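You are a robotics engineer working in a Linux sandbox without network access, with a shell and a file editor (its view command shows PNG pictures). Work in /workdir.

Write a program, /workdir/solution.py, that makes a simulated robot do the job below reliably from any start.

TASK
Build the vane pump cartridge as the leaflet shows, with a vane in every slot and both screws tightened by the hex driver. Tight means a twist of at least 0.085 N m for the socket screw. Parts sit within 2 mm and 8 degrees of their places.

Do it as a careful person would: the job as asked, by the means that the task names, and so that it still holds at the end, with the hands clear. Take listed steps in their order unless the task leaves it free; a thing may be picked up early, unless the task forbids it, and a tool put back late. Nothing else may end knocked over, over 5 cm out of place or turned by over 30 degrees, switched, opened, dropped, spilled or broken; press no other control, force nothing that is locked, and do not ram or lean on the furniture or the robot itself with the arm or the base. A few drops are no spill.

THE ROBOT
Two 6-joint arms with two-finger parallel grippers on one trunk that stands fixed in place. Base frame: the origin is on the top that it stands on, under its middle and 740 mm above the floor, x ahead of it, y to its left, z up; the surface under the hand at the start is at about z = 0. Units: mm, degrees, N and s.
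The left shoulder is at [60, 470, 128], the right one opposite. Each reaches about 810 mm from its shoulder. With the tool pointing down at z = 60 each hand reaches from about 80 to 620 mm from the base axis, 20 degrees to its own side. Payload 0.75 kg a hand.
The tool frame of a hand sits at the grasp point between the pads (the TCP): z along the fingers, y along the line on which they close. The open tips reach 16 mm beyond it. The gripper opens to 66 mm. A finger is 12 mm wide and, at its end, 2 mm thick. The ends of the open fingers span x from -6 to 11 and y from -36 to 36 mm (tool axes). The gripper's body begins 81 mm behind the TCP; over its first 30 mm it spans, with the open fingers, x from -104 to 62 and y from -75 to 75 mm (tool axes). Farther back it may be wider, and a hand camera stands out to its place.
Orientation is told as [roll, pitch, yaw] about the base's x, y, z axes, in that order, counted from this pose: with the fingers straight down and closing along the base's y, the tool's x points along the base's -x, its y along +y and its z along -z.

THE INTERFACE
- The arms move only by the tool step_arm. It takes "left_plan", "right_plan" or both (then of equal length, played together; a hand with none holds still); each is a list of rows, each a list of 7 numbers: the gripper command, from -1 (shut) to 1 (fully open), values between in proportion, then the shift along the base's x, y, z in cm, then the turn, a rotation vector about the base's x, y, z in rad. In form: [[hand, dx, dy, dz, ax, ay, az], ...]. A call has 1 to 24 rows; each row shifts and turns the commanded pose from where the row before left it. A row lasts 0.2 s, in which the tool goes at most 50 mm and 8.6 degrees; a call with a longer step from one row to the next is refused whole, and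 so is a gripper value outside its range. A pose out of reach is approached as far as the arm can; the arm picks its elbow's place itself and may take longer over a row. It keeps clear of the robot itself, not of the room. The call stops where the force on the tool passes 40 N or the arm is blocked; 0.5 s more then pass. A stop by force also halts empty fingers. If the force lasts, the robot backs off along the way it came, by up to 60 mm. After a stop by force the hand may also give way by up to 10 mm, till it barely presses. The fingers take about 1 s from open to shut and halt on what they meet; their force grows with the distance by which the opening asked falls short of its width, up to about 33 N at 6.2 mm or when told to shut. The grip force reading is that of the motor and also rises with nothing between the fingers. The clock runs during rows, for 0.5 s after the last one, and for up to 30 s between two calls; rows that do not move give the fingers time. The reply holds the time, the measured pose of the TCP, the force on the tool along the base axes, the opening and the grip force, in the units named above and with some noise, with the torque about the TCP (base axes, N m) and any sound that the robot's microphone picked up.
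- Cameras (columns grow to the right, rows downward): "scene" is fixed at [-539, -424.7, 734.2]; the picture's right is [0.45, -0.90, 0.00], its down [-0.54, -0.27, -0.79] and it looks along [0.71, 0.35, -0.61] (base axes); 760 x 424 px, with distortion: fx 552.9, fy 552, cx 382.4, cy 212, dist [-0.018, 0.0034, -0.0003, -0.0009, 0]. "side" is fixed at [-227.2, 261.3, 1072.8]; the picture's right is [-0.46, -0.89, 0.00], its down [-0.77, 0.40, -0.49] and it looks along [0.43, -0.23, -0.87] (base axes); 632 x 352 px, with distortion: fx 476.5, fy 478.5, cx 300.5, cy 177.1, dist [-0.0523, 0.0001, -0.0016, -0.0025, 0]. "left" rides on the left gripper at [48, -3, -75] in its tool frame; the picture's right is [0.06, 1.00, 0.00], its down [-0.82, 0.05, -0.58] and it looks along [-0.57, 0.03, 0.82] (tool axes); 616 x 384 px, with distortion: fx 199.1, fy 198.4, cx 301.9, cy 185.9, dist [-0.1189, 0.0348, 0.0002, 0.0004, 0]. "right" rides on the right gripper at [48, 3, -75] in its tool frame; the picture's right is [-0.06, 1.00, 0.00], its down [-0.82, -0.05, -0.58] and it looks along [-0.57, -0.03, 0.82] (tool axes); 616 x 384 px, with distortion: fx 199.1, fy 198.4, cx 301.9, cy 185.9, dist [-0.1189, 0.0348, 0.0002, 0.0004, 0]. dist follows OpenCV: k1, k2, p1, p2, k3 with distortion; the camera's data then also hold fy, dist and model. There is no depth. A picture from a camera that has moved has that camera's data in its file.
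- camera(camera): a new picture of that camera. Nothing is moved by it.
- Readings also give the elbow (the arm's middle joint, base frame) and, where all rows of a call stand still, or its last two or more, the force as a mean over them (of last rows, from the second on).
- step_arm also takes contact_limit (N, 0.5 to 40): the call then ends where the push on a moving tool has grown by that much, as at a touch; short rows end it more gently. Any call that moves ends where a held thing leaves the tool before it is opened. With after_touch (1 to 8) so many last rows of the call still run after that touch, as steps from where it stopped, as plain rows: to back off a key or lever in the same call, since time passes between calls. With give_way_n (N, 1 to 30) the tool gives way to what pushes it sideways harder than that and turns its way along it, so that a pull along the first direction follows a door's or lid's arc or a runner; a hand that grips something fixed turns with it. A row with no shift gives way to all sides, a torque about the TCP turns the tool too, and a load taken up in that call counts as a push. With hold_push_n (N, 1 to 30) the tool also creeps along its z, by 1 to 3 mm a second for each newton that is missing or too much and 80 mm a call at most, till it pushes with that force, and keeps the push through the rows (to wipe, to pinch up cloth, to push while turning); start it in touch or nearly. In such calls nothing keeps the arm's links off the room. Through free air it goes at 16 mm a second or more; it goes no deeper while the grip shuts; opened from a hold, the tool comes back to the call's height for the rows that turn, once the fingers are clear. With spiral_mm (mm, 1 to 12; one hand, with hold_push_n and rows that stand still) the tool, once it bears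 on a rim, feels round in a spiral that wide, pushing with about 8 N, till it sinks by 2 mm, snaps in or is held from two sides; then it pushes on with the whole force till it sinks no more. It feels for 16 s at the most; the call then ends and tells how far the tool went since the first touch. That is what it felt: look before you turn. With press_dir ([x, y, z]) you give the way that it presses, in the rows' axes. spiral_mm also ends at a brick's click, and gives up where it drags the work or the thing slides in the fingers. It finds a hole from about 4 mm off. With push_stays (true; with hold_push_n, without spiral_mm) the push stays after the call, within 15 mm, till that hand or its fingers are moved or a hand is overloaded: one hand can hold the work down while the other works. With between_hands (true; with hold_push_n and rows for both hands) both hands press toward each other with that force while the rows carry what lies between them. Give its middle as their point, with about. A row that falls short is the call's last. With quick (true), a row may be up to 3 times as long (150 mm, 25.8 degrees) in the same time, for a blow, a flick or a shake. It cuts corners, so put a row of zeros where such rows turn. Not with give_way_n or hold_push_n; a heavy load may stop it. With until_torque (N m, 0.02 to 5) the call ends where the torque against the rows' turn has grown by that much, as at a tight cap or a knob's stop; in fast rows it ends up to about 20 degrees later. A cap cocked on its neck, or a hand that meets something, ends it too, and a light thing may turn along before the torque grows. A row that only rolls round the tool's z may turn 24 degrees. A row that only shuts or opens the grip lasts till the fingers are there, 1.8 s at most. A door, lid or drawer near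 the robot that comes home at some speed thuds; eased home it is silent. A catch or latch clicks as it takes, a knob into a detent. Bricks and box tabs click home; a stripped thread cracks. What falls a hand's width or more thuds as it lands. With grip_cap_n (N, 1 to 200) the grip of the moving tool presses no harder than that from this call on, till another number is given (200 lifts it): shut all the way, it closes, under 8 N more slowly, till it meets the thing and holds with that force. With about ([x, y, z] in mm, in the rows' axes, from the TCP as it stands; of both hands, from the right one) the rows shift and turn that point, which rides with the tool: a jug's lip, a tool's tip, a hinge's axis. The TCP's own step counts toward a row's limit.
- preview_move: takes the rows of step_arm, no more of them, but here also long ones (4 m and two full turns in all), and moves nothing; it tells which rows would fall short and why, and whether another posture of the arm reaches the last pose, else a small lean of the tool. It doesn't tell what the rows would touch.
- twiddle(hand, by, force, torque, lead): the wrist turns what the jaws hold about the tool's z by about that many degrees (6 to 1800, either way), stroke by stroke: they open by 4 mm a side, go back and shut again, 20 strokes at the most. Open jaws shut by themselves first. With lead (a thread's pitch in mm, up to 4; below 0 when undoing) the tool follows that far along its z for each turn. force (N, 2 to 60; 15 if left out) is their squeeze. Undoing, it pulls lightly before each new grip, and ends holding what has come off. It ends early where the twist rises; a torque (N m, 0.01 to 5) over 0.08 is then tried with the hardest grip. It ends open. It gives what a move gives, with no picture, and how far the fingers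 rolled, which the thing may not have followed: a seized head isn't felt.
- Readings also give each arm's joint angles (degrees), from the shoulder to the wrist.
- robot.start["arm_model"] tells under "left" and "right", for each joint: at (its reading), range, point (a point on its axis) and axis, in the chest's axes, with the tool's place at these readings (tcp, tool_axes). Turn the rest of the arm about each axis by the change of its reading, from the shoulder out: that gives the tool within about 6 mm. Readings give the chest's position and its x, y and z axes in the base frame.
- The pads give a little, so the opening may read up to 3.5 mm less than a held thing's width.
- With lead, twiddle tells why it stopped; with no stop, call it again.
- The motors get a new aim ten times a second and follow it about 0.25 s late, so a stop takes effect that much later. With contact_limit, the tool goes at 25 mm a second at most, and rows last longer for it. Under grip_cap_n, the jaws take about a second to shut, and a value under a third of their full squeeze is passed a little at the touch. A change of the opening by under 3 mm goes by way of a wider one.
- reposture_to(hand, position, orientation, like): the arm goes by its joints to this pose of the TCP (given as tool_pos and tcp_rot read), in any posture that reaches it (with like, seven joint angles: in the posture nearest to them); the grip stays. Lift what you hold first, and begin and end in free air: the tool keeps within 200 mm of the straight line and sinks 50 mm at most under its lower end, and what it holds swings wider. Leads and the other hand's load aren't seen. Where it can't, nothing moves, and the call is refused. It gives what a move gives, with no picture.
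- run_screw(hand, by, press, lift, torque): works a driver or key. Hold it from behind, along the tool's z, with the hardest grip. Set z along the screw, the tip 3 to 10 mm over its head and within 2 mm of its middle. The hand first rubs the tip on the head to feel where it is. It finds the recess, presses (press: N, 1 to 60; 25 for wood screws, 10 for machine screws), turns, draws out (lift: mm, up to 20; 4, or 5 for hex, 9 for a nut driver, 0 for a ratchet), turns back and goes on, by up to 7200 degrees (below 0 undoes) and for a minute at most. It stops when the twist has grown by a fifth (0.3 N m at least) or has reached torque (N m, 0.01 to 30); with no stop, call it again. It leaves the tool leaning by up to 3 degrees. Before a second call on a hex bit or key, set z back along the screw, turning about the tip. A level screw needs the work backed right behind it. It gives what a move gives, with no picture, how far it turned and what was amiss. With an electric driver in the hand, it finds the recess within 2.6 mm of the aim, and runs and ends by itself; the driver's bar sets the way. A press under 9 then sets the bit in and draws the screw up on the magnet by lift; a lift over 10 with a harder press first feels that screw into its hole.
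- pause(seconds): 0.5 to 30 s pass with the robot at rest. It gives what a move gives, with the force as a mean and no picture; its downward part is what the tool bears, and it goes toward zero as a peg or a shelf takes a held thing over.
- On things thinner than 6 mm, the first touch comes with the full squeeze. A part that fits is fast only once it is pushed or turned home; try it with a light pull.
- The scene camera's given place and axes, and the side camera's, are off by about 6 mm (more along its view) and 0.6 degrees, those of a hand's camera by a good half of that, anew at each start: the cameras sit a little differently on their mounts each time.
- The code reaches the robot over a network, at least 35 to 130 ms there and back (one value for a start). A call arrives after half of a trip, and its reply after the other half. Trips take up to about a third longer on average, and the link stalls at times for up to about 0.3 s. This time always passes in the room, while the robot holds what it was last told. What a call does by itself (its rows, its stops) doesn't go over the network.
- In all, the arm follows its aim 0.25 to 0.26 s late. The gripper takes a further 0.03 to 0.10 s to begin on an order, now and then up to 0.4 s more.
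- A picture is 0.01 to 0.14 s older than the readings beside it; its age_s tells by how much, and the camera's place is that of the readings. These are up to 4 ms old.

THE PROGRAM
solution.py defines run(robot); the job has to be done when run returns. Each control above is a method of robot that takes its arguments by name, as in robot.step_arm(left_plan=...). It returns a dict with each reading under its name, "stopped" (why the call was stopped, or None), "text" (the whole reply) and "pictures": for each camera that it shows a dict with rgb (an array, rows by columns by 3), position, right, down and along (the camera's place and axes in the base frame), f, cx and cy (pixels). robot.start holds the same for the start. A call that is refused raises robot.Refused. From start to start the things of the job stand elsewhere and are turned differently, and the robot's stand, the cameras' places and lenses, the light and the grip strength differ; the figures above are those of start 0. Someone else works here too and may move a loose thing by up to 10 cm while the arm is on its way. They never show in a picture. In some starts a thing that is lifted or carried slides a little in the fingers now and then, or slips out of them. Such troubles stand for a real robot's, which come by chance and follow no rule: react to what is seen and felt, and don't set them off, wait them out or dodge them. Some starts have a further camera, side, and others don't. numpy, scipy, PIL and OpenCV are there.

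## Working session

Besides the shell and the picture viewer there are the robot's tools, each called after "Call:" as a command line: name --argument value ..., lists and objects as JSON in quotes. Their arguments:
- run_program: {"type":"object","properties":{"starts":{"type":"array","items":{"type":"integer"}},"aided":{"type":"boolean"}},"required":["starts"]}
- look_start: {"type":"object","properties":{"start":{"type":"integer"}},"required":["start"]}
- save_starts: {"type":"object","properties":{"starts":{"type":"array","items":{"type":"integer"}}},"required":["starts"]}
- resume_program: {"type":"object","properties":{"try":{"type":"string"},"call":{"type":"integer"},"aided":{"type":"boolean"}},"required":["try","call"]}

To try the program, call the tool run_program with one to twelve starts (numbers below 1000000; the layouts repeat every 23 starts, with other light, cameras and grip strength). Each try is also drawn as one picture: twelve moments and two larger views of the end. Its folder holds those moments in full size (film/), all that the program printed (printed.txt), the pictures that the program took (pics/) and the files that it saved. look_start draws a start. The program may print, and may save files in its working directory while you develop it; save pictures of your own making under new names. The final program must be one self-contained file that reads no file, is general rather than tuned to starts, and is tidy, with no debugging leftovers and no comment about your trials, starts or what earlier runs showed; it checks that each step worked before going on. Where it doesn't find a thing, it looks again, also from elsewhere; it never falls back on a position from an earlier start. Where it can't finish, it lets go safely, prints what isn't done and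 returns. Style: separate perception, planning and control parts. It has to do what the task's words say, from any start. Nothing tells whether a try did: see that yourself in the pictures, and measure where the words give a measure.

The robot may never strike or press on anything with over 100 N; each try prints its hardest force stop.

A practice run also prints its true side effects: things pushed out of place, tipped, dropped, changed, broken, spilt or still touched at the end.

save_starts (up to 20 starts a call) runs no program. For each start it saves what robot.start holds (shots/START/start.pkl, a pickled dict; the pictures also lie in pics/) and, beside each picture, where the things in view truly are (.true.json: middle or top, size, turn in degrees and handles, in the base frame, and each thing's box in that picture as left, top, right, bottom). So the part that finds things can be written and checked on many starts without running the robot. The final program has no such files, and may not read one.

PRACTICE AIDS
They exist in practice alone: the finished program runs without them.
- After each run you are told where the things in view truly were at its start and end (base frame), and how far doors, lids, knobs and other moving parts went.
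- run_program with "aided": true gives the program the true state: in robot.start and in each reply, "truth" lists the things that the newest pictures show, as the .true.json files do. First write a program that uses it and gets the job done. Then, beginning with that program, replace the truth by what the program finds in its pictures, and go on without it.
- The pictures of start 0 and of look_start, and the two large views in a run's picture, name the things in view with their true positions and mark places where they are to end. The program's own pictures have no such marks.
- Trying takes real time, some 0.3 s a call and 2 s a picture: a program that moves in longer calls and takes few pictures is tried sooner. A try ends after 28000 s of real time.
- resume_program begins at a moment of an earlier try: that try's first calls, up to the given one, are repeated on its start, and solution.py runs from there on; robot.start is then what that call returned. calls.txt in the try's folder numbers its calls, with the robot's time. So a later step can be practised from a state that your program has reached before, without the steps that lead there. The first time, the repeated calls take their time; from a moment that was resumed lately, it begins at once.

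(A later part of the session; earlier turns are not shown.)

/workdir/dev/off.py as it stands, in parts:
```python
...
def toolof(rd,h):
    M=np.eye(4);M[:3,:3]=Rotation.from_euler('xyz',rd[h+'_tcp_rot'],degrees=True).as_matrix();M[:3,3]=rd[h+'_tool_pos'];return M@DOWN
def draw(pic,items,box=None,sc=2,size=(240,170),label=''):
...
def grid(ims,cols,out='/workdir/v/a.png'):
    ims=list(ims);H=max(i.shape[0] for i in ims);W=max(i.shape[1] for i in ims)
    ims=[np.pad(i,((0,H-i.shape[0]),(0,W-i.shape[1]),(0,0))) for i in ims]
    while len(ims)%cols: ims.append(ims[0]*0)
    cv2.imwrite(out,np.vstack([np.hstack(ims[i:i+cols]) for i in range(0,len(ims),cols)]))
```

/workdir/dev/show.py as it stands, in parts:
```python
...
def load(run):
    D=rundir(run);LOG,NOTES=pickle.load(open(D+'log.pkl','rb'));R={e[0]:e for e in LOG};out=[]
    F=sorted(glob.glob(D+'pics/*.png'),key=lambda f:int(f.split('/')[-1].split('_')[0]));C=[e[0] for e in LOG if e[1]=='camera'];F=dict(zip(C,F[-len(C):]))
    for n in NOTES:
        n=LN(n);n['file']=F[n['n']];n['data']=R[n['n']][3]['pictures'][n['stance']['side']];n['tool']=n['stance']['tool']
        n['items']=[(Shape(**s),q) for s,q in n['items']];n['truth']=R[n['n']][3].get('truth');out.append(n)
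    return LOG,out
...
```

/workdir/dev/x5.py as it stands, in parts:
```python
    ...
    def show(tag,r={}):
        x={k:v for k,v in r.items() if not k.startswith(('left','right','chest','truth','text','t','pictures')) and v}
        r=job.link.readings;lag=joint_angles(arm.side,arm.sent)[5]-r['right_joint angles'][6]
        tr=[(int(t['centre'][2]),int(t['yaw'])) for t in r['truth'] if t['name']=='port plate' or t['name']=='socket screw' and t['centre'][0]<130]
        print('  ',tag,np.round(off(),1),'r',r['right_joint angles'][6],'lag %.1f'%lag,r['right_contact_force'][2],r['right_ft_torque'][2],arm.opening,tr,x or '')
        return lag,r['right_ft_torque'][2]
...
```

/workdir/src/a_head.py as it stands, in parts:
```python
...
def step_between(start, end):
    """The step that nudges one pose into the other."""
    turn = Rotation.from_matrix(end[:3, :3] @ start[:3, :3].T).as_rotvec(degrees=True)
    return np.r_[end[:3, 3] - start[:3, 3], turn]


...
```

```bash
cd /workdir; cat src/f_control.py; cat src/z_dev.py
```

```text
# ============================================================================
# CONTROL
# ============================================================================

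FULL_OPENING = 66.0
MOST_ROWS = 24


def joint_lag(side, tool, heading):
    """By how much the joints trail their command, under gravity and by friction."""
    reach = norm((wrist_of(tool) - SHOULDERS[side])[:2]) / 100
    by_gravity = np.array([0, -0.3, -0.18, 0, 0.2, 0]) * (reach - 3)
    return by_gravity + heading * np.array([0, 0.18 * reach, 0.46, 0, 0.28, 0])


class Link:
    """The robot and its newest readings."""

    def __init__(self, robot):
        self.robot, self.readings = robot, dict(robot.start)

    def call(self, control, **arguments):
        try:
            reply = getattr(self.robot, control)(**arguments)
        except self.robot.Refused as refusal:
            raise Setback(f"{control} was refused: {refusal}") from refusal
        self.readings.update(reply)
        return reply


@dataclass
class Held:
    """A thing in the fingers: its pose in the tool frame, the opening that it gave, and
    where it was taken from (its socket, or its pose on the bench)."""
    name: str
    pose: np.ndarray
    width: float
    origin: np.ndarray


class Arm:
    """One arm. aim is where it is meant to be, sent its command, tool what the readings give."""

    def __init__(self, link, side):
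        self.link, self.side = link, side
        self.aim = self.sent = upright(*self.tool[:3, 3], bearing(self.tool[:, 1]) - 90) @ DOWN
        self.heading = np.zeros(6)  # which way each joint last went
        self.asked_opening = FULL_OPENING
        self.mount = CAMERA_MOUNTS[side]
        self.visit = 0
        self.held = None

    def reading(self, name):
        return self.link.readings[f"{self.side}_{name}"]

    @property
    def tool(self):
        turn = Rotation.from_euler("xyz", self.reading("tcp_rot"), degrees=True)
        return frame(self.reading("tool_pos"), turn.as_rotvec(degrees=True)) @ DOWN

    @property
    def opening(self):
        return float(self.reading("grip_width"))

    @property
    def body(self):
        """The hand and what it holds, as points in the tool frame."""
        if not self.held:
            return hand_points(max(self.opening, self.asked_opening))
        return np.vstack([hand_points(self.opening), carried(self.held.pose, np.vstack(BODIES[self.held.name]))])

    def stance(self, tool):
        load = self.held.name if self.held and self.held.name in DISC_SIZES else None
        return Stance(self.side, tool, load, self.visit)

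    def shoot(self):
        return self.link.call("camera", camera=self.side)["pictures"][self.side]

    def _send(self, steps, **options):
        """Plays one row for each step of the command; tells whether all of them ran."""
        grip = 2 * self.asked_opening / FULL_OPENING - 1
        rows = [np.r_[grip, step[:3] / 10, np.radians(step[3:])].tolist() for step in steps]
        reply = self.link.call("step_arm", **{f"{self.side}_plan": rows}, **options)
        cut_short = bool(reply["stopped"]) or any("out of reach" in key for key in reply)
        if cut_short:
            self.aim = self.sent = self.tool
        if self.held and self.opening < 0.45 * self.held.width:
            lost, self.held = self.held, None
            raise Dropped(lost.name, self.tool @ lost.pose)
        return not cut_short

    def _advance(self, aim):
        """The step of the command that leads the tool to the next aim, the joints' lag included."""
        change = joint_angles(self.side, aim) - joint_angles(self.side, self.aim)
        if norm(change) < 1e-6:
            return np.zeros(6)
        self.heading = np.clip(self.heading + change / 0.25, -1, 1)
        lead = joint_jacobian(self.side, aim, aim[:3, 3]) @ joint_lag(self.side, aim, self.heading)
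        step = step_between(self.sent, nudged(aim, lead))
        step *= min(1, 49 / (norm(step[:3]) + 1e-9), 8.5 / (norm(step[3:]) + 1e-9))
        self.aim, self.sent = aim, nudged(self.sent, step)
        return step

    def play(self, aims):
        aims = [aim for a, b in zip([self.aim] + aims, aims) for aim in eased(self.side, a, b)]
        return all(self._send([self._advance(aim) for aim in aims[first:first + MOST_ROWS]])
                   for first in range(0, len(aims), MOST_ROWS))

    def grip(self, opening):
        self.held, self.asked_opening = None, min(opening, FULL_OPENING)
        self.play([self.aim])

    def follow(self, corners):
        """Moves through the corners, slowing at each."""
        aims = [self.aim]
        for corner in corners:
            if norm(step_between(aims[-1], corner)) > 0.5:
                aims += glide(self.side, aims[-1], corner, 30) + [corner]
        self.visit += 1
        if not self.play(aims[1:]):
            raise Setback(f"the {self.side} arm was stopped on its way")

    def rise(self, height, stride=10):
        """Shifts the aim straight up, or down."""
        return self.play(glide(self.side, self.aim, in_reach(self.side, raised(self.aim, height)), stride))

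    def settle(self, goal, slack, tries=7):
        """Brings the fingertips, or the foot of what they hold, to the goal by the readings.

        Friction makes small corrections stick, so each one is a fresh descent from above.
        """
        foot = frame(self.held.pose[:3, 3] if self.held else (TIP_X, 0, TIP_Z))
        for attempt in range(tries + 1):
            miss = step_between(self.tool @ foot, goal @ foot)
            allowed = slack * (1 + 0.12 * attempt)
            if norm(miss[:2]) < allowed and abs(miss[2]) < 1 + allowed and norm(miss[3:]) < 0.6 + allowed:
                say('   settled', attempt, miss)  # dev
                return True
            if attempt == tries or (attempt > 1 and miss[2] < -4 - allowed):
                break
            gain = 1.0 if attempt == 0 else np.where(abs(miss) > 1.5, 0.9, 0.6)
            aim = nudged(self.aim @ foot, gain * miss) @ inv(foot)
            if not self.play(glide(self.side, self.aim, in_reach(self.side, raised(aim, 20)), 30)
                             + [raised(aim, height) for height in (12, 6, 0, 0)]):
                break
        say('   UNSETTLED', attempt, miss)  # dev
        return False

    def lower(self, depth, overdrive, stride=8):
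        """Sinks by depth, or till the command has run ahead by overdrive; gives how far it sank."""
        start, sunk, pushed = self.tool[2, 3], 0.0, 0.0
        while sunk < depth - 1 and pushed - sunk < overdrive:
            step = max(2.0, min(stride, depth - sunk, overdrive + 2 - (pushed - sunk)))
            if not self.rise(-step, 3):
                break
            sunk, pushed = start - self.tool[2, 3], pushed + step
        say('   lowered', round(depth, 1), round(sunk, 1), round(pushed, 1), self.reading('contact_force'))  # dev
        return sunk

    def renew_command(self):
        """Gives the command afresh as a whole pose, since the sum of many rows drifts."""
        orientation = Rotation.from_matrix((self.sent @ DOWN)[:3, :3]).as_euler("xyz", degrees=True)
        self.link.call("reposture_to", hand=self.side, position=self.sent[:3, 3].tolist(),
                       orientation=orientation.tolist(), like=list(self.reading("joint angles")))

    def push(self, force, rows=5):
        """Creeps along the tool's z into touch and presses. The command must be renewed afterward."""
        self._send([np.zeros(6)] * rows, hold_push_n=force)

    def roll(self, angle, **options):
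        """Rolls the wrist alone; gives by how many degrees it trails, which grows with the twist."""
        count = int(abs(angle) / 15) + 1
        step = np.r_[0, 0, 0, self.sent[:3, 2] * angle / count]
        self.aim, self.sent = self.aim @ upright(yaw=angle), self.sent @ upright(yaw=angle)
        if not self._send([step] * count, **options):
            raise Setback(f"the {self.side} wrist was stopped")
        return joint_angles(self.side, self.sent)[5] - self.reading("joint angles")[-1]

    def draw_back(self, height):
        """Rises after a push, by the readings, and renews the command there."""
        goal = self.tool[2, 3] + height
        for _ in range(4):
            if self.tool[2, 3] < goal - 4:
                self.rise(goal - self.tool[2, 3] + 4, 8)
        surplus = self.aim[2, 3] - self.tool[2, 3]
        self.aim, self.sent = raised(self.aim, -surplus), raised(self.sent, -surplus)
        self.renew_command()


import pickle, base64, traceback, zlib, time, io
np.set_printoptions(suppress=True, precision=2, linewidth=250)
BIAS = {}; LOG = []; NOTES = []; SAID = []
def say(*a):
    SAID.append('%4d ' % REC.n + ' '.join(map(str, a)))
class Rec:
    def __init__(s, r): s.r = r; s.start = r.start; s.Refused = r.Refused; s.n = 0; s.truth = []
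    def __getattr__(s, name):
        def f(**k):
            r = getattr(s.r, name)(**k); s.n += 1
            q = {a: v for a, v in r.items() if a != 'text'}; s.truth = r.get('truth', [])
            q['pictures'] = {c: {a: v for a, v in d.items() if a != 'rgb'} for c, d in r.get('pictures', {}).items()}
            LOG.append((s.n, name, k, q))
            bad = {a: v for a, v in r.items() if v and not a.startswith(('left_', 'right_', 'chest', 'left joints', 'right joints', 'stopped ', 'stops so')) and a not in ('t', 'text', 'truth', 'pictures', 'taken')}
            if bad: say('   !!', bad)
            return r
        return f
def screws(): return [(int(t['centre'][2]), int(t['yaw'])) for t in REC.truth if t['name'] in ('port plate', 'socket screw')]
def note(picture, items, tag=''):
    NOTES.append(dict(n=picture.n, tag=tag, stance=vars(picture.stance), camera=picture.camera, free=zlib.compress(np.packbits(picture.free).tobytes()), opening=picture.opening,
        held=getattr(picture, 'held', None), items=[(vars(s), p) for s, p in items]))
_pi = Picture.hide_fingers
def _hf(s, tool, opening): s.n = REC.n; s.opening = opening; _pi(s, tool, opening)
Picture.hide_fingers = _hf
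class PK(pickle.Pickler):
    def persistent_id(s, o):
        if isinstance(o, Rec): return 'robot'
        if isinstance(o, type) and globals().get(o.__name__) is o: return o.__name__
class UP(pickle.Unpickler):
    def persistent_load(s, i): return REC if i == 'robot' else globals()[i]
def dumps(o):
    b = io.BytesIO(); PK(b).dump(o); return b.getvalue()
def slim(job):
    for k in ('pictures', 'truth', 'text'): job.link.readings.pop(k, None)
def run(robot):
    global REC
    REC = Rec(robot); first = 0; t0 = time.time(); c0 = time.process_time()
    if STATE: job, first, REC.n = UP(io.BytesIO(zlib.decompress(base64.b64decode(STATE)))).load()
    else: job = Job(REC)
    if STATE: job.__dict__ = {**vars(Job(REC)), **vars(job)}; job.bench.__dict__ = {**vars(Bench()), **vars(job.bench)}; job.bench.homes = {n: job.bench.pose(n) for n in job.bench.places} | job.bench.homes
    try:
        for i, (words, f) in enumerate(job.steps()):
            if i < first: continue
            if i >= LAST: break
            say('== step', i, words, 't', job.link.readings['t'])
            job.persist(f)
            slim(job); open('state%02d.bin' % (i + 1), 'wb').write(zlib.compress(dumps((job, i + 1, REC.n))))
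        else: job.finish()
        say('== end t', job.link.readings['t']); print('done', REC.n, job.link.readings['t'])
        EXTRA(job)
    except Exception as e: say(traceback.format_exc()); print('FAILED', i, words, REC.n, repr(e))
    print('real %d cpu %d' % (time.time() - t0, time.process_time() - c0))
    open('said.txt', 'w').write('\n'.join(SAID) + '\n')
    pickle.dump((LOG, NOTES), open('log.pkl', 'wb'))
def EXTRA(job): pass
```

```bash
cd /workdir; cat src/g_job.py
```

```text
# ============================================================================
# THE JOB
# ============================================================================

LEAFLET = [("pin", 2), ("rotor", 1), ("cam ring", 1), ("vane", 10), ("top plate", 1), ("screw", 2)]
COVERS = ("cam ring", "top plate")  # these hide the cartridge from the hand that fits them
ATTEMPTS = 8
HOVER = 4.5
MOST_STROKES = 36
DITHER = [polar(min(1.4, 0.5 * np.sqrt(max(0, k - 1))), 137.5 * k) for k in range(MOST_STROKES)]
DRIVER_PUSH = 5.0  # N
BIT_DEPTH = 1.5  # how far under a screw's top the bit's tip reads when it is pressed home
THREAD_TURN = 360 * 5.0  # a screw runs down 5 mm
TIGHT_LAG = 1.1  # the wrist trails by this much more than in free air under about 0.18 N m


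class Job:
    def __init__(self, robot):
        self.link = Link(robot)
        self.arms = {side: Arm(self.link, side) for side in SHOULDERS}
        self.bench = Bench()
        self.missing = []  # things to look for before going on
        self.balked = Counter()  # failed tries at the step in hand, by grip
        self.rolled = [0.0, 0.0]  # how far the driver has turned on each screw
        self.free_lag = 0.0  # by how much the driver's wrist trails in free air

    # ---- seeing ------------------------------------------------------------

    @staticmethod
    def picture(arm, measure_rod=False):
        """A new picture with the hand masked; it also tells how the hand holds its load."""
        picture = Picture(arm.shoot(), arm.tool @ arm.mount, arm.stance(arm.tool))
        held = arm.held
        picture.hide_fingers(arm.tool, arm.opening + (3 if held and held.name == "hex driver" else 0))
        if held:
            pose = None
            if held.name in DISC_SIZES:
                pose = held_disc(picture, held.name, held.pose)
            elif held.name == "hex driver" and measure_rod:
                pose = held_driver(picture, held.pose)
            if pose is not None:
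                held.pose = pose
            picture.held = dict(vars(held))  # dev
            hide_held(picture, held.name, held.pose)
        return picture

    def look(self, arm, name, measure_rod=False):
        """Gives a new picture and the thing's pose in it, or None where it does not show."""
        picture = self.picture(arm, measure_rod)
        before = self.bench.pose(name)
        fit = self.bench.track(picture, name)
        if fit is None:
            return None
        if apart(before, self.bench.pose(name), 25, 12):
            raise Setback(f"the {name} has been moved")
        if name == "port plate" and self.bench.built["rotor"] and not self.bench.built["top plate"]:
            self.bench.track_spin(picture, fit.pose)
        return picture, fit.pose

    def sight(self, arm, name, views, wanted=1, measure_rod=False):
        """Looks at a thing from views, given in its frame, till it has shown in enough of them."""
        self.bench.places[name].loosen(0.7, 0.7)
        planner, sights = Planner(self.bench, name), []
        for view in sorted(views, key=lambda view: planner.is_tight(arm.side, self.bench.pose(name) @ view, arm.body)):
            for _ in range(3):
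                arm.settle(self.goal(arm, name, view), 2.5, 3)
                seen = self.look(arm, name, measure_rod)
                miss = step_between(arm.tool, self.goal(arm, name, view))
                if not seen or (norm(miss[:3]) < 6 and norm(miss[3:]) < 3):
                    break
            sights += [seen] if seen else []
            if len(sights) == wanted:
                break
        if not sights:
            raise Lost(name)
        return sights[-1]

    def view_from(self, arm, pose):
        self.travel(arm, pose)
        if not arm.held and arm.opening < FULL_OPENING - 2:
            arm.grip(FULL_OPENING)
        return self.picture(arm)

    def calibrate(self):
        """Finds where each camera sits on its hand."""
        for arm in self.arms.values():
            arm.follow([in_reach(arm.side, raised(arm.aim, max(0, 225 - arm.aim[2, 3]))), survey_poses(arm.side)[0]])
        for arm in self.arms.values():
            for pose in survey_poses(arm.side):
                self.travel(arm, pose)
                shots = []
                for opening in (FULL_OPENING, 20):
                    arm.grip(opening)
                    shots.append((arm.shoot(), arm.opening))
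                mount = fit_mount(arm.side, shots)
                if mount is not None:
                    arm.mount = mount
                    break
            else:
                raise Trouble(f"the {arm.side} camera does not show its fingers")

    def survey(self, names=THINGS):
        """Looks over the whole bench for things, and again from elsewhere for those not found."""
        for second_round in (False, True):
            pictures = [self.view_from(arm, pose) for arm in self.arms.values()
                        for pose in survey_poses(arm.side, second_round)]
            names = [name for name in names if not self.bench.find(pictures, name)]
            if not names:
                return
        raise Trouble(f"the {names[0]} is nowhere to be seen")

    def search(self, name):
        """Looks for a thing from above its last place, then all over the bench."""
        pose = self.bench.pose(name)
        arm = self.holder() or self.arms[nearest_side(pose)]
        outward = polar(90, bearing(SHOULDERS[arm.side] - pose[:3, 3]))
        views = survey_poses(arm.side) + survey_poses(arm.side, True)
        for view in sorted(views, key=lambda view: norm((view - pose)[:2, 3] - outward))[:2]:
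            if self.bench.find([self.view_from(arm, view)], name):
                return
        self.survey([name])

    # ---- moving ------------------------------------------------------------

    def holder(self):
        return next((arm for arm in self.arms.values() if arm.held), None)

    def park(self, arm):
        if abs(arm.tool[1, 3]) < 320 or arm.tool[2, 3] < 190:
            self.move(arm, rest_pose(arm.side))

    def move(self, arm, goal):
        sag = 7 if arm.stance(goal).load else 0
        arm.follow([raised(pose, sag) for pose in Planner(self.bench).way(arm.side, arm.tool, goal, arm.body)])

    def travel(self, arm, goal):
        """Moves an arm, once the other one is out of its way."""
        for other in self.arms.values():
            if other is not arm:
                self.park(other)
        self.move(arm, goal)

    def goal(self, arm, name, local):
        """What the arm must read to stand at a pose that is given in a thing's frame."""
        tool = self.bench.places[name].pose @ local
        for _ in range(2):
            tool = self.bench.expect(arm.stance(tool), name)[0] @ local
        return tool

    def costs(self, arm, name, options, opening):
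        """How awkward each tool pose, given in a thing's frame, is for the arm."""
        planner, body, pose = Planner(self.bench, name), hand_points(opening), self.bench.pose(name)
        return np.array([planner.cost(arm.side, pose @ local, body)
                         + 0.01 * abs(swing(arm.side, arm.tool, pose @ local))
                         + (view_cost(local) if name == "port plate" else 0) for local in options])

    # ---- taking and putting --------------------------------------------------

    def choose_grip(self, kind, socket, later_seats=()):
        """The handiest arm and grip for taking a part, and for fitting it in one of its seats."""
        handling, source = HANDLING[kind], STOCKED_IN.get(kind, kind)
        grips, options = handling.grips + handling.spare_grips, []
        for arm in self.arms.values():
            costs = self.costs(arm, source, [socket @ grip for grip in grips], handling.opening)
            costs += 25 * (arm.side != nearest_side(self.bench.pose(source)))
            costs[len(handling.grips):] += 12
            for number, (cost, grip) in enumerate(zip(costs, grips)):
                if later_seats and kind in DISC_SIZES and cost < NO_WAY:
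                    cost += self.costs(arm, "port plate", [raised(seat, handling.mouth - handling.plunge) @ grip
                                                           for seat in later_seats], handling.opening).min()
                options.append((cost + 15 * self.balked[kind, arm.side, number], arm.side, number))
        cost, side, number = min(options)
        say(' TAKE', kind, side, number, round(cost))  # dev
        if cost >= NO_WAY:
            raise Trouble(f"the {kind} is out of reach")
        self.balked[kind, side, number] += 1
        return self.arms[side], grips[number]

    def grasp(self, kind, socket, later_seats=()):
        """Shuts the fingers of a hand on a part; gives that arm."""
        handling, source = HANDLING[kind], STOCKED_IN.get(kind, kind)
        arm, grip = self.choose_grip(kind, socket, later_seats)
        clear = handling.height - carried(grip, (TIP_X, 0, TIP_Z))[2]
        view = raised(socket @ grip, clear + 10)
        arm.asked_opening = max(handling.opening, 50)
        self.travel(arm, self.goal(arm, source, raised(view, 14)))
        self.sight(arm, source, [view])
        arm.asked_opening = handling.opening
        lined_up = arm.settle(self.goal(arm, source, raised(view, -6)), 1.0, 4)
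        goal = self.goal(arm, source, socket @ grip)
        if lined_up or not apart(arm.tool, self.goal(arm, source, raised(view, -6)), 3, 3):
            arm.settle(goal, 0.6)
        if norm(step_between(arm.tool, goal)[:3]) < 3.5:
            arm.grip(0)
        say('  gripped', arm.opening, arm.reading('grip_force'), step_between(goal, arm.tool))  # dev
        self.bench.places[source].loosen(1.5, 1.5)
        if arm.asked_opening or not handling.widths[0] < arm.opening < handling.widths[1]:
            arm.grip(handling.opening)
            arm.rise(clear + 20)
            raise Setback(f"the fingers missed the {kind}")
        slip = step_between(inv(grip), inv(arm.tool) @ goal @ inv(grip)) * (1, 0, 1, 0, 1, 0)
        arm.held = Held(kind, nudged(inv(grip), slip), arm.opening,
                        socket if kind in STOCKED_IN else self.bench.pose(kind))
        self.balked.clear()
        return arm

    def take(self, kind, later_seats=()):
        """Picks up a part, unless a hand holds it already; gives the arm that holds it."""
        if self.holder():
            return self.holder()
        if kind in STOCKED_IN:
            arm = self.grasp(kind, self.bench.stock[kind][0])
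            self.bench.stock[kind].pop(0)
        else:
            arm = self.grasp(kind, np.eye(4), later_seats)
            del self.bench.places[kind]
        arm.rise(HANDLING[kind].drawn + 20, 6)
        return arm

    @staticmethod
    def let_go(arm):
        handling = HANDLING[arm.held.name]
        arm.grip(min(handling.opening, arm.opening + 10))
        arm.rise(handling.height - carried(handling.grips[0], (0, 0, TIP_Z))[2] + 32)
        arm.grip(FULL_OPENING)

    def insert(self, arm, target, options):
        """Leads the held part into the handiest of its seats and lets go; gives that seat."""
        kind, handling = arm.held.name, HANDLING[arm.held.name]
        mouth, plunge = ((handling.mouth, handling.plunge) if target == "port plate"
                         else (handling.drawn, handling.drawn - 1))
        costs = self.costs(arm, target, [raised(seat, mouth - plunge) @ inv(arm.held.pose) for seat in options],
                           handling.opening)
        say(' INSERT', kind, round(costs.min()))  # dev
        if costs.min() >= NO_WAY:
            raise Trouble(f"the place for the {kind} is out of reach")
        seat = options[costs.argmin()]

        def above(height, back=0.0, aside=0.0):
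            return shifted(raised(seat, mouth + height) @ inv(arm.held.pose), back, aside)

        self.travel(arm, self.goal(arm, target, above(26)))
        for shift in DITHER[:6]:
            if kind in COVERS:
                self.sight(arm, target, [above(20, *way) for way in ((30, 70), (30, -70), (60, 0))], wanted=2)
                arm.settle(self.goal(arm, target, above(16)), 2.5, 3)
            else:
                if kind == "hex driver":
                    self.sight(arm, target, [above(20, 20)], measure_rod=True)
                self.sight(arm, target, [above(10), above(20, 40)])
            goal = upright(*shift) @ self.goal(arm, target, above(HOVER))
            goal = upright(*BIAS.pop(kind, (0, 0))) @ goal  # dev
            arm.settle(goal, 0.45)
            way = arm.tool[2, 3] - goal[2, 3] + HOVER + plunge
            hover = arm.aim
            if arm.lower(way, handling.overdrive) > way - 3 and self.hangs_level(arm):
                self.let_go(arm)
                self.bench.places[target].loosen(1.5, 2)
                return seat
            say('  MISSED', kind)  # dev
            note(self.picture(arm), [], 'missed')  # dev
            arm.rise(hover[2, 3] + 16 - arm.aim[2, 3])
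            self.bench.places[target].loosen(1.5, 2)
        raise Setback(f"the {kind} does not go in")

    def hangs_level(self, arm):
        """Tells that a disc has not tipped in the fingers, as it does when it lands on a pin."""
        if arm.held.name not in COVERS:
            return True
        before = arm.held.pose
        self.picture(arm)
        change = step_between(before, arm.held.pose)
        return before is not arm.held.pose and norm(change[3:5]) < 4 and abs(change[2]) < 3

    def set_down(self, arm, spot):
        """Stands the held disc on the bench."""
        kind, grip = arm.held.name, inv(arm.held.pose)
        self.travel(arm, raised(spot, 30) @ grip)
        self.bench.places[kind] = Place(spot, np.square([6.0, 6.0, 4.0]))
        arm.settle(self.goal(arm, kind, raised(grip, 20)), 2.5, 3)
        arm.lower(45, HANDLING[kind].overdrive)
        self.let_go(arm)
        self.sight(arm, kind, [raised(grip, 45)])

    def put_back(self):
        """Returns what a hand holds to where it was taken from."""
        arm = self.holder()
        if arm and arm.held.name in DISC_SIZES:
            self.set_down(arm, arm.held.origin)
        elif arm:
            kind, socket = arm.held.name, arm.held.origin
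            turns = (0, 180) if kind == "vane" else ALL_ROUND
            self.insert(arm, STOCKED_IN[kind], [socket @ upright(yaw=turn) for turn in turns])
            self.bench.stock[kind].insert(0, socket)

    def place_plate(self):
        """Stands the port plate where both arms can work on it."""
        self.put_back()
        spot = work_spot(self.bench)
        say(' spot', self.bench.pose('port plate')[:2, 3], spot[:2, 3])  # dev
        if apart(spot, self.bench.pose("port plate"), 1, 1):
            arm = self.take("port plate")
            planner, grip = Planner(self.bench), inv(arm.held.pose)
            self.set_down(arm, min((spot, turned(spot, 180)),
                                   key=lambda pose: planner.cost(arm.side, pose @ grip, arm.body)
                                   + 0.1 * abs(swing(arm.side, arm.tool, pose @ grip))))

    def slide_tray(self, spot):
        """Slides the vane block to a spot by one of its vanes."""
        pose, planner = self.bench.pose("vane block"), Planner(self.bench, "vane block")
        say(' SLIDE', step_between(pose, spot))  # dev
        arm = self.grasp("vane", min(self.bench.stock["vane"], key=lambda socket: sum(
            vane_cost(planner, nearest_side(pose), end @ socket) for end in (pose, spot)) + 0.05 * abs(socket[0, 3])))
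        local = arm.held.origin @ inv(arm.held.pose)
        start = self.goal(arm, "vane block", local)
        self.bench.places["vane block"] = Place(spot, np.square([6.0, 6.0, 4.0]))
        end = nudged(arm.aim, step_between(start, self.goal(arm, "vane block", local)))
        arm.play(glide(arm.side, raised(arm.aim, -2), raised(end, -2), 4))
        self.let_go(arm)
        self.sight(arm, "vane block", [raised(local, 40)])

    def ready_tray(self):
        """Brings the vane block where a hand has room over it, and home again with its last vane."""
        home, pose, stock = self.bench.homes["vane block"], self.bench.pose("vane block"), self.bench.stock["vane"]
        planner, side = Planner(self.bench, "vane block"), nearest_side(pose)
        stock.sort(key=lambda socket: -vane_cost(planner, side, home @ socket))
        urge = 15 * max(0, sum(self.balked.values()) - 1)
        if len(stock) == 1 and apart(home, pose, 30, 20):
            self.slide_tray(home)
        elif vane_cost(planner, side, pose @ stock[0]) + urge > 14:
            spot = tray_spot(self.bench, urge)
            if apart(spot, pose, 1, 1):
                self.slide_tray(spot)

    def fit_part(self, kind, number):
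        if len(self.bench.built[kind]) <= number:
            if kind == "vane" and not self.holder():
                self.ready_tray()
            options = seats(self.bench, kind, number)
            arm = self.take(kind, options)
            self.bench.built[kind].append(self.insert(arm, "port plate", options))
        arm = min(self.arms.values(), key=lambda arm: norm((arm.tool - self.bench.pose("port plate"))[:3, 3]))
        self.sight(arm, "port plate", inspection_views(self.bench, arm.tool))

    # ---- tightening ----------------------------------------------------------

    def stroke_start(self, arm, number):
        """The tool's yaw on the cartridge that leaves the wrist a long way to roll, and a good view."""
        hole, plate = SCREW_HOLES[number], self.bench.pose("port plate")
        planner, body = Planner(self.bench, "port plate"), hand_points(arm.opening)
        tools = {yaw: plate @ upright(*hole, STACK_TOP + 5, yaw) @ DOWN @ frame(-arm.held.pose[:3, 3])
                 for yaw in range(0, 360, 15)}
        free = {yaw: joint_room(arm.side, tool) > 12 and planner.room(tool, body) > 12 for yaw, tool in tools.items()}

        def length(yaw):
            return 15 * (sum(1 for _ in itertools.takewhile(free.get, (yaw - np.arange(0, 316, 15)) % 360)) - 1)

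        yaw = max((yaw for yaw in tools if abs(wrapped(yaw - bearing(hole))) < 100), key=length)
        return yaw, length(yaw)

    def stroke(self, arm, number, length):
        """Presses the bit into the screw and turns it; tells whether the screw stood against that."""
        arm.push(DRIVER_PUSH)
        zs = [arm.tool[:3, 3]]; lags = []  # dev
        done, lag = 0, 0.0
        while done < length and lag < TIGHT_LAG:
            near_seat = self.rolled[number] > THREAD_TURN - 120
            angle = min(length - done, 6 if lag > TIGHT_LAG / 2 else 14 if near_seat else 74)
            lag = arm.roll(angle, hold_push_n=DRIVER_PUSH) - self.free_lag
            lags.append((lag, arm.reading('ft_torque')[2])); zs.append(arm.tool[:3, 3])  # dev
            done += angle
            self.rolled[number] += angle
        say('  STROKE', self.rolled[number], arm.held.pose[:3, 3].round(1), 'dz', (np.array(zs)[1:, 2] - zs[0][2]).round(1)[[0, len(zs) // 2 - 1, -1]], 'lag', np.array(lags)[-4:].T.round(2).tolist(), screws())  # dev
        arm.roll(-2 - 5 * max(lag, 0))
        return lag >= TIGHT_LAG

    def tighten(self, number):
        """Turns a screw down, stroke by stroke, till it has twice stood against the wrist."""
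        arm = self.take("hex driver")
        hole = SCREW_HOLES[number]
        yaw, length = self.stroke_start(arm, number)

        def bit_at(height, aside=0.0):
            return upright(*polar(norm(hole) + aside, bearing(hole)), height, yaw) @ DOWN @ frame(-arm.held.pose[:3, 3])

        floor, stands, misses = PORT_HEIGHT + SCREW_LENGTH - BIT_DEPTH, 0, 0
        self.travel(arm, self.goal(arm, "port plate", bit_at(floor + 30, DRIVER_ASIDE)))
        arm.renew_command()
        self.free_lag = np.mean([arm.roll(14) for _ in range(4)])
        arm.roll(-56)
        say(' TIGHTEN', number, yaw, length, 'free %.2f' % self.free_lag)  # dev
        for _ in range(MOST_STROKES):
            arm.visit += 1
            self.sight(arm, "port plate", [bit_at(floor + 22, DRIVER_ASIDE)], measure_rod=True)
            if misses or self.rolled[number] + length > THREAD_TURN:
                self.sight(arm, "port plate", [bit_at(floor + 12)])
            goal = upright(*DITHER[misses]) @ self.goal(arm, "port plate", bit_at(floor + 8))
            arm.settle(goal, 0.5)
            start_roll = joint_angles(arm.side, arm.sent)[5]
            stood = self.stroke(arm, number, length)
            reached = floor + 8 + arm.tool[2, 3] - goal[2, 3]
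            say('   reached %.1f' % reached, step_between(goal, arm.tool)[:2], 'misses', misses)  # dev
            misses += reached > floor + 1.8
            floor = min(floor, max(reached, floor - 1.5))
            stands += stood
            arm.draw_back(20)
            arm.roll(start_roll - joint_angles(arm.side, arm.sent)[5])
            self.bench.places["port plate"].loosen(*((2, 3) if stood else (0.5, 0.5)))
            if stands >= 2:
                return
        raise Trouble("the screw does not get tight")

    # ---- the whole -----------------------------------------------------------

    def steps(self):
        return ([("find the cameras' places", self.calibrate), ("find the parts", self.survey),
                 ("stand the port plate in reach", self.place_plate)]
                + [(f"fit {kind} {number + 1} of {count}", partial(self.fit_part, kind, number))
                   for kind, count in LEAFLET for number in range(count)]
                + [(f"tighten screw {number + 1}", partial(self.tighten, number)) for number in range(2)]
                + [("put the driver back", self.put_back)])

    def persist(self, step):
        """Does a step, starting it afresh after each setback."""
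        for _ in range(ATTEMPTS):
            try:
                while self.missing:
                    self.search(self.missing[0])
                    self.missing.pop(0)
                return step()
            except Dropped as dropped:
                say('  DROPPED', dropped)  # dev
                kind, pose = dropped.args
                if kind not in DISC_SIZES:
                    for arm in self.arms.values(): arm.opening < 30 and (arm.rise(max(0, 110 - arm.tool[2, 3])), arm.grip(66), note(self.picture(arm), [], 'dropped'))  # dev
                    if kind in self.bench.built: self.bench.built[kind].append(seats(self.bench, kind, len(self.bench.built[kind]))[0]); return  # dev
                    raise Trouble(f"the {kind} was dropped")
                self.bench.places[kind] = Place(flattened(pose), np.square([15.0, 15.0, 6.0]))
                self.missing.append(kind)
            except Lost as lost:
                say('  LOST', lost)  # dev
                self.missing.append(str(lost))
            except Setback as setback:
                say('  SETBACK', setback)  # dev
        raise Trouble("too many setbacks")

    def finish(self):
        for arm in self.arms.values():
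            self.park(arm)
```

```bash
cd /workdir; cat dev/s.sh dev/ev.sh dev/show.py dev/ed.py; ls runs | tail -12; grep -n "MISSED vane" runs/027_start*/said.txt
```

```text
awk -v a=$2 -v b=$3 '$1>=a && $1<=b' runs/${1/s/_start}/said.txt | sed -E -e 's/ +/ /g' -e '/ look /s/\] \[.*/]/' -e 's/\[ /[/g; s/ \]/]/g' | cut -c1-${4:-130}
for d in $(ls -d runs/$1_start* | sort -V); do echo -n "## ${d##*start}: "; grep -E "== step|!!|SETBACK|LOST|DROPPED|MISSED|Error" $d/said.txt | grep -v "!! {'stops so" | awk '/== step/{s=$0;next}{if(s)print s;s="";print}' | sed -E -e "s/\{'stopped': 'stopped in//; s/; the commanded.*//; s/ +/ /g; s/[0-9]+ == step ([0-9]+) (fit )?([a-z ]*).*/[\1 \3]/; s/\{'(left|right) hand out of reach.*/OOR/; s/row [0-9]+ \((l|r).*passed its limit at ([0-9]+).*/F\1\2/; s/row.*held thing left.*/left/; s/, array.*//; s/!! //" | grep -v "was stopped" | cut -c1-${2:-60} | tr -d '\n' ; echo; done
exec(open('/workdir/dev/off.py').read())
import zlib,json
def say(*a): 
    if VERB: print(*a)
VERB=1
def note(*a): pass
def rundir(run): return glob.glob(f'/workdir/runs/{run.replace("s","_start") if "_" not in run else run}{"" if "s" in run else "*"}')[0].rstrip('/')+'/'
class LN(dict):
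    def __missing__(n,k):
        d=dict(n['data']);d['rgb']=cv2.imread(n['file'])[...,::-1]
        p=Picture(d,n['camera'],Stance(**n['stance']));p.free=np.unpackbits(np.frombuffer(zlib.decompress(n['free']),np.uint8)).reshape(p.free.shape);return p
def load(run):
    D=rundir(run);LOG,NOTES=pickle.load(open(D+'log.pkl','rb'));R={e[0]:e for e in LOG};out=[]
    F=sorted(glob.glob(D+'pics/*.png'),key=lambda f:int(f.split('/')[-1].split('_')[0]));C=[e[0] for e in LOG if e[1]=='camera'];F=dict(zip(C,F[-len(C):]))
    for n in NOTES:
        n=LN(n);n['file']=F[n['n']];n['data']=R[n['n']][3]['pictures'][n['stance']['side']];n['tool']=n['stance']['tool']
        n['items']=[(Shape(**s),q) for s,q in n['items']];n['truth']=R[n['n']][3].get('truth');out.append(n)
    return LOG,out
if __name__=='__main__':
    o=dict(a.split('=') for a in sys.argv[2:]);LOG,N=load(sys.argv[1])
    lo,hi=map(int,o.get('r','0,99999').split(','));N=[n for n in N if lo<=n['n']<=hi]
    if 'n' in o: N=[n for n in N if str(n['n']) in o['n'].split(',')]
    box=tuple(map(int,o.get('box','185,20,425,220').split(',')))
    grid([draw(n['pic'],n['items'] if 'raw' not in o else [],box,float(o.get('sc',1.5)),label=str(n['n'])+' '+n['tag']) for n in N[:int(o.get('max',16))]],int(o.get('cols',4)))
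def sub(f,*pairs):
    p='/workdir/src/'+f;s=open(p).read()
    for a,b in zip(pairs[::2],pairs[1::2]):
        assert s.count(a)==1,(s.count(a),a)
        s=s.replace(a,b)
    open(p,'w').write(s)
def between(f,a,b,new):
    p='/workdir/src/'+f;s=open(p).read();assert s.count(a)==1,(s.count(a),a)
    i=s.index(a);j=s.index(b,i+1) if b else len(s)
    open(p,'w').write(s[:i]+new+s[j:])
023_start9
024_start0
025_start4
026_start4
027_start0
027_start14
027_start16
027_start2
027_start20
027_start21
027_start3
027_start4
runs/027_start2/said.txt:142: 228   MISSED vane
runs/027_start2/said.txt:164: 266   MISSED vane
runs/027_start2/said.txt:187: 301   MISSED vane
runs/027_start20/said.txt:129: 190   MISSED vane
runs/027_start20/said.txt:215: 318   MISSED vane
runs/027_start20/said.txt:237: 354   MISSED vane
runs/027_start20/said.txt:259: 388   MISSED vane
runs/027_start21/said.txt:174: 267   MISSED vane
runs/027_start21/said.txt:180: 280   MISSED vane
runs/027_start21/said.txt:293: 463   MISSED vane
runs/027_start3/said.txt:228: 335   MISSED vane
```

```bash
cd /workdir; bash dev/s.sh 027s2 212 245 150; echo; bash dev/s.sh 027s20 340 370 150; echo; bash dev/s.sh 027s21 255 295 150; cat dev/off.py
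```

```text
 213 settled 2 [0.33 -0.63 0.49 -0.11 0.06 -0.23]
 214 settled 1 [0.19 -0.31 -0.43 0.01 -0.13 0.17]
 215 gripped 1.8 32.5 [-0.16 0.22 0.04 -0.01 0.13 -0.17]
 216 INSERT vane 6
 218 settled 1 [-1.85 0.74 0.32 -0.04 0.13 0.26]
 219 look port plate 224 273 [-0.67 -0.22 -0.25 -0.25 0.01 0.07]
 219 spin -0.2 119 157
 226 UNSETTLED 7 [2.1 -1.15 1.66 -0.2 0.2 0.05]
 228 lowered 12.9 2.6 8.6 [1.2, 6.0, 14.0]
 228 MISSED vane
 231 settled 1 [-1.33 -0.91 0.02 -0.08 -0.04 -0.17]
 232 look port plate 229 277 [0.02 -0.14 0.13 -0.37 -0.2 -0.01]
 232 spin -0.2 117 158
 235 settled 3 [0.16 -0.45 -0.82 -0.02 0. 0.05]
 238 lowered 15.3 15.8 15.0 [-0.3, 0.6, 5.1]
 242 settled 1 [-0.83 0.54 3.71 -0.23 -0.02 -0.2]
 243 look port plate 256 318 [0.34 -0.01 0.28 0.18 -0.37 -0.28]
 243 spin -0.0 136 160
 243 == step 9 fit vane 3 of 10 t 414.2
 243 TAKE vane right 1 1

 340 gripped 1.9 33.3 [1.05 0.25 -1.02 -0.18 -0.1 0.13]
 341 INSERT vane 6
 344 settled 2 [-0.03 -0.26 1.6 -0.01 0.05 0.02]
 345 look port plate 227 267 [0.76 0.29 0.11 -0.35 -0.26 0.08]
 345 spin 2.5 127 158
 352 UNSETTLED 7 [-1.81 -2.6 -0.47 0.16 0.12 0.24]
 354 lowered 15.0 4.0 9.9 [1.4, 5.9, 16.3]
 354 MISSED vane
 357 settled 1 [-0.52 0.15 -1.17 -0.3 0.2 -0.2]
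 358 look port plate 229 275 [-0.31 -0.34 0.08 -0.34 0.08 -0.15]
 358 spin 2.8 118 158
 360 settled 2 [-0.33 0.28 0.23 0.28 -0.05 0.]
 363 lowered 14.2 13.9 14.7 [0.4, -0.6, 7.4]
 367 settled 1 [0.25 0.71 1.18 0.47 0.02 -0.1]
 368 look port plate 252 318 [0.53 0.13 -0.03 0.09 -0.44 0.03]
 368 spin 2.1 141 160
 368 == step 14 fit vane 8 of 10 t 603.6
 368 TAKE vane right 1 2
 370 settled 1 [0.15 -0.26 -0.65 -0.02 0.07 -0.02]

 257 settled 2 [-0.44 0.1 -0.11 -0.05 0.01 0.04]
 258 look port plate 227 269 [-0.33 0.55 -0.22 0.13 0.11 -0.03]
 258 spin -2.3 118 154
 265 UNSETTLED 7 [-1.12 -1.17 0.74 0.04 0.06 0.]
 267 lowered 13.8 2.3 8.1 [0.9, 1.0, 15.7]
 267 MISSED vane
 270 settled 1 [0.78 1.04 -0.01 -0.19 0.07 0.21]
 271 look port plate 232 267 [-0.21 -0.1 0.08 0.04 0.17 0.12]
 271 spin -2.3 114 151
 278 UNSETTLED 7 [-1.43 -2.22 -1.35 -0.08 0.07 0.33]
 280 lowered 15.9 4.3 10.2 [0.3, 3.6, 17.5]
 280 MISSED vane
 283 settled 1 [0.59 2.68 0.82 0.09 0.21 0.54]
 284 look port plate 226 269 [0.19 -0.01 -0.17 0.08 -0. -0.08]
 284 spin -2.3 118 154
 291 UNSETTLED 7 [1.23 0.22 -1.01 -0.11 -0.02 0.05]
 294 lowered 15.5 14.9 15.0 [0.3, 0.9, 5.5]
import glob,pickle,time,sys
for f in sorted(glob.glob('/workdir/src/[a-y]_*.py')): exec(compile(open(f).read(),f,'exec'))
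np.set_printoptions(suppress=True,precision=2,linewidth=200)
def toolof(rd,h):
    M=np.eye(4);M[:3,:3]=Rotation.from_euler('xyz',rd[h+'_tcp_rot'],degrees=True).as_matrix();M[:3,3]=rd[h+'_tool_pos'];return M@DOWN
def draw(pic,items,box=None,sc=2,size=(240,170),label=''):
    if box is None:
        c=pic.project(carried(items[0][1],(0,0,15))) ;x=int(np.clip(c[0]-size[0]/2,0,616-size[0]));y=int(np.clip(c[1]-size[1]/2,0,384-size[1]));box=(x,y,x+size[0],y+size[1])
    im=np.uint8(255*(pic.rgb/255)**.75)[box[1]:box[3],box[0]:box[2],::-1];im=cv2.resize(np.ascontiguousarray(im),None,fx=sc,fy=sc,interpolation=cv2.INTER_CUBIC)
    for (shape,pose),col in zip(items,((0,0,255),(0,255,0),(255,0,255))*9):
        P,_=pic.samples(shape,pose)
        for (u,v),s in zip(pic.project(P),pic.shows(P)): cv2.circle(im,(int((u-box[0]+.5)*sc),int((v-box[1]+.5)*sc)),0 if sc<3 else 1,col if s else (255,255,0),-1)
    cv2.putText(im,label,(3,14),0,.45,(0,255,255),1)
    return im
def grid(ims,cols,out='/workdir/v/a.png'):
    ims=list(ims);H=max(i.shape[0] for i in ims);W=max(i.shape[1] for i in ims)
    ims=[np.pad(i,((0,H-i.shape[0]),(0,W-i.shape[1]),(0,0))) for i in ims]
    while len(ims)%cols: ims.append(ims[0]*0)
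    cv2.imwrite(out,np.vstack([np.hstack(ims[i:i+cols]) for i in range(0,len(ims),cols)]))
```

```bash
cd /workdir; cat > dev/m1.py <<'E'
src=open('/workdir/dev/show.py').read().split("if __name__")[0];exec(src)
ims=[]
for run in ('027s2','027s20','027s21','027s3'):
    LOG,N=load(run)
    for n in N:
        if n['tag']=='missed' and n['held'] and n['held']['name']=='vane':
            ims.append(draw(n['pic'],[],(260,105,350,195),3.5,label=run+' '+str(n['n'])))
grid(ims,4)
E
python3 dev/m1.py
```

```text
(no output)
```

View /workdir/v/a.png

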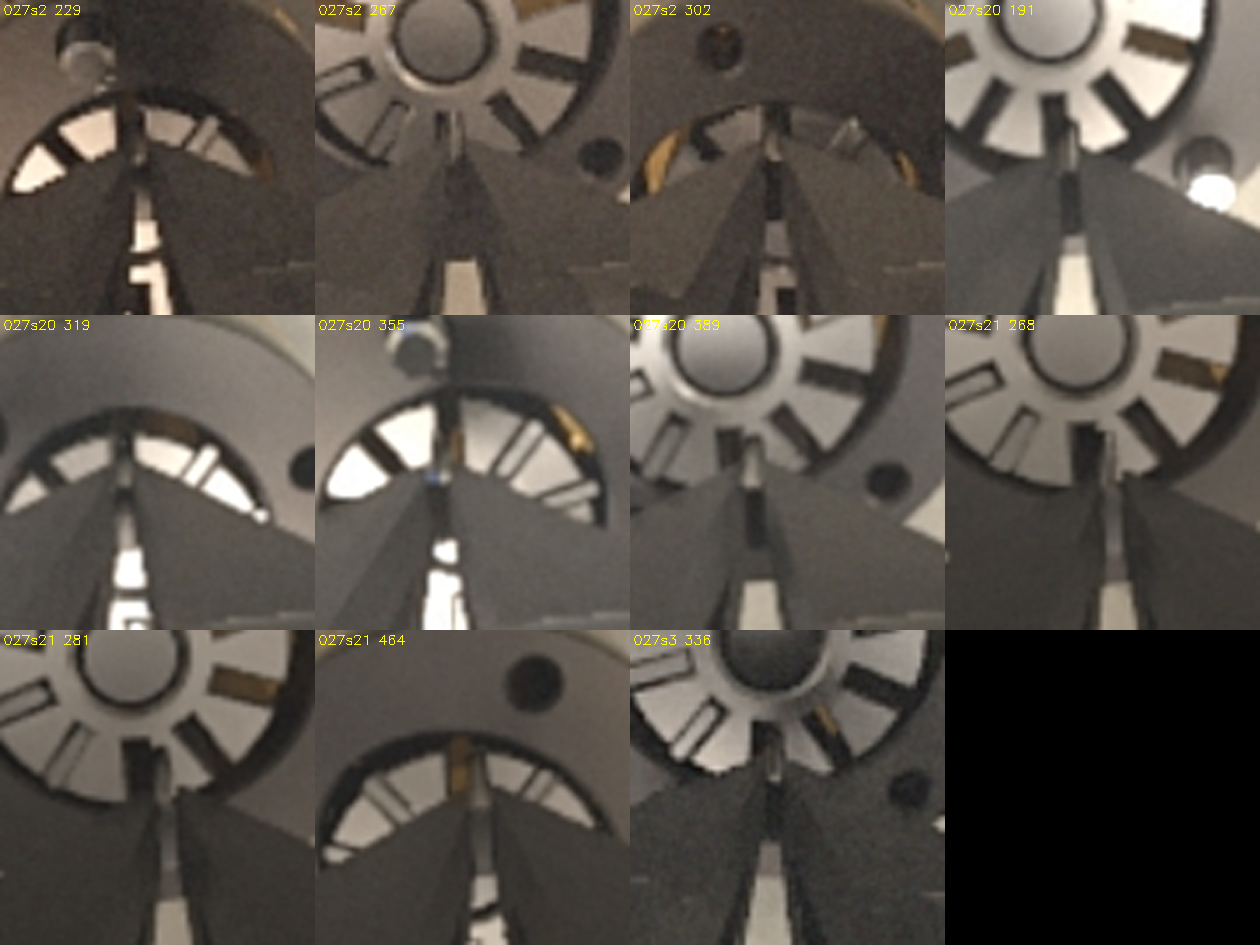

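```bash
cd /workdir; cat > dev/m2.py <<'E'
src=open('/workdir/dev/show.py').read().split("if __name__")[0];exec(src)
run,lo,hi=sys.argv[1],int(sys.argv[2]),int(sys.argv[3])
LOG,N=load(run)
cmd=None
for n,name,k,q in LOG:
    if lo<=n<=hi and name=='step_arm':
        side='left' if 'left_plan' in k else 'right'
        rows=np.array(k[side+'_plan'])
        T=toolof(q,side)
        if cmd is None: cmd=np.zeros(6);T0=T;J0=np.array(q[side+'_joint angles'])
        else: cmd+=np.r_[rows[:,1:4].sum(0)*10,np.degrees(rows[:,4:].sum(0))]
        print(n,len(rows),'cmd',cmd.round(1),'tool',step_between(T0,T).round(1),'J',(np.array(q[side+'_joint angles'])-J0).round(1)[[0,1,3,4,5,6]],q[side+'_contact_force'])
print(T0[:3,3],J0)
E
python3 dev/m2.py 027s2 220 226; python3 dev/m2.py 027s20 346 352;python3 dev/m2.py 027s21 272 278; grep -c UNSETTLED runs/027_start*/said.txt;  grep -c " settled" runs/027_start*/said.txt
```

```text
220 7 cmd [0. 0. 0. 0. 0. 0.] tool [0. 0. 0. 0. 0. 0.] J [0. 0. 0. 0. 0. 0.] [-0.8, 1.3, 4.7]
221 5 cmd [ 3.1 -0.5 -0.5 -0.  -0.1 -0.2] tool [ 2.1  0.5 -0.4 -0.1 -0.2 -0.2] J [-0.2  0.2 -0.2 -0.2  0.1  0. ] [0.5, 1.7, 5.0]
222 5 cmd [ 3.9 -1.3 -0.7  0.  -0.1 -0.2] tool [ 3.3 -1.5 -1.3 -0.1 -0.3 -0.1] J [-0.3 -0.1  0.5 -0.3 -0.3 -0.2] [-0.4, -0.6, 3.3]
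223 5 cmd [ 3.9 -0.9 -0.4  0.1 -0.1 -0.3] tool [ 6.  -1.9 -0.1  0.1 -0.2 -0.4] J [-0.7 -0.2  0.5 -0.2 -0.3 -0.3] [0.8, 2.2, 5.2]
224 5 cmd [ 1.6 -0.3 -0.7  0.  -0.1 -0.2] tool [ 6.1 -1.6  1.3 -0.  -0.2 -0.4] J [-0.7 -0.2  0.2 -0.3  0.1 -0.2] [0.9, 2.4, 4.9]
225 5 cmd [-0.8  0.1 -2.6  0.  -0.1 -0.1] tool [ 3.5 -1.1 -3.  -0.1 -0.2 -0.4] J [-0.4  0.2  0.4 -0.3 -0.5  0.1] [0.4, 2.6, 4.2]
226 5 cmd [-0.9  0.3 -0.6  0.  -0.1  0. ] tool [ 1.2  0.2 -2.4  0.2 -0.4 -0.3] J [ 0.   0.   0.4 -0.4 -0.6  0.3] [0.8, 3.7, 4.2]
[139.4   3.   68.3] [80.5 28.6  0.  79.8  0.  71.8 -4.4]
346 7 cmd [0. 0. 0. 0. 0. 0.] tool [0. 0. 0. 0. 0. 0.] J [0. 0. 0. 0. 0. 0.] [0.3, 2.3, 5.0]
347 5 cmd [ 1.4  0.8 -1.9 -0.1 -0.  -0.1] tool [ 1.   0.5 -1.8 -0.2 -0.  -0.5] J [-0.1  0.4 -0.2  0.   0.   0.3] [0.0, 1.4, 4.6]
348 5 cmd [ 1.7  1.3 -2.1 -0.  -0.1  0.1] tool [ 1.   1.3 -5.  -0.2 -0.  -0. ] J [-0.1  0.7 -0.1  0.  -0.4 -0.1] [0.1, 0.2, 4.4]
349 5 cmd [ 2.   1.3  0.4 -0.  -0.1  0. ] tool [ 2.3  2.7 -0.9  0.   0.   0. ] J [-0.3  0.6 -0.8  0.   0.2 -0.2] [-0.1, 2.5, 4.3]
350 5 cmd [ 1.6  0.5 -0.3 -0.1 -0.2 -0.1] tool [ 2.6  2.3 -3.7 -0.3 -0.  -0.2] J [-0.3  0.9 -0.8 -0.1  0.2 -0.1] [-0.3, -0.1, 5.4]
351 5 cmd [ 0.9 -0.1  1.   0.  -0.2 -0.1] tool [ 2.1 -0.9 -1.4  0.1 -0.1 -0.2] J [-0.3 -0.1  0.5 -0.1 -0.5  0. ] [0.2, 1.8, 5.1]
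352 5 cmd [ 0.6  1.8  0.6 -0.1 -0.2 -0. ] tool [ 3.3  4.  -1.7 -0.3 -0.2 -0.4] J [-0.3  1.1 -1.6 -0.2  0.7  0.1] [0.1, 2.2, 5.1]
[125.6  12.6  62.7] [83.3 29.8  0.  78.9 -2.6 70.7 -6.8]
272 5 cmd [0. 0. 0. 0. 0. 0.] tool [0. 0. 0. 0. 0. 0.] J [0. 0. 0. 0. 0. 0.] [0.6, 1.2, 4.7]
273 5 cmd [-0.1  0.6  0.1  0.2 -0.  -0.2] tool [ 0.1  1.6 -0.3  0.4  0.  -0.5] J [ 0.  -0.1  0.2  0.1 -0.5  0.4] [-0.1, 0.8, 4.9]
274 5 cmd [-0.2  0.3  0.3  0.1 -0.  -0.1] tool [-1.   3.  -1.9  0.4  0.  -0.5] J [ 0.2  0.3 -0.1  0.1 -0.6  0.6] [1.0, 2.1, 4.6]
275 5 cmd [ 0.4 -1.5  2.2  0.1 -0.  -0.1] tool [-1.6  0.7  1.3  0.4  0.1 -0.3] J [ 0.2 -0.4  0.3  0.2 -0.2  0.4] [0.4, 1.8, 5.3]
276 5 cmd [ 1.7 -1.3  1.5  0.1 -0.1 -0.1] tool [-0.6 -0.2 -0.3  0.   0.1 -0.3] J [ 0.1 -0.1  0.3  0.1 -0.1  0.3] [-0.6, 1.9, 5.3]
277 5 cmd [ 2.  -0.5  1.7  0.2 -0.1 -0.2] tool [ 0.1 -0.5  0.8  0.4  0.1 -0.1] J [ 0.  -0.4  0.5  0.1 -0.4 -0.1] [0.5, 2.4, 4.0]
278 5 cmd [ 1.9  0.9  1.4  0.2 -0.2 -0.3] tool [ 1.3  3.2  1.5  0.4 -0.1 -0.7] J [-0.1  0.1 -0.5  0.   0.   0.6] [1.2, 1.8, 4.4]
[155.4 -80.6  64.7] [ 75.9  17.    0.   99.4   0.7  67.  101.1]
runs/027_start0/said.txt:6
runs/027_start14/said.txt:58
runs/027_start16/said.txt:3
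runs/027_start2/said.txt:18
runs/027_start20/said.txt:15
runs/027_start21/said.txt:7
runs/027_start3/said.txt:4
runs/027_start4/said.txt:10
runs/027_start0/said.txt:177
runs/027_start14/said.txt:160
runs/027_start16/said.txt:174
runs/027_start2/said.txt:187
runs/027_start20/said.txt:176
runs/027_start21/said.txt:119
runs/027_start3/said.txt:133
runs/027_start4/said.txt:200
```

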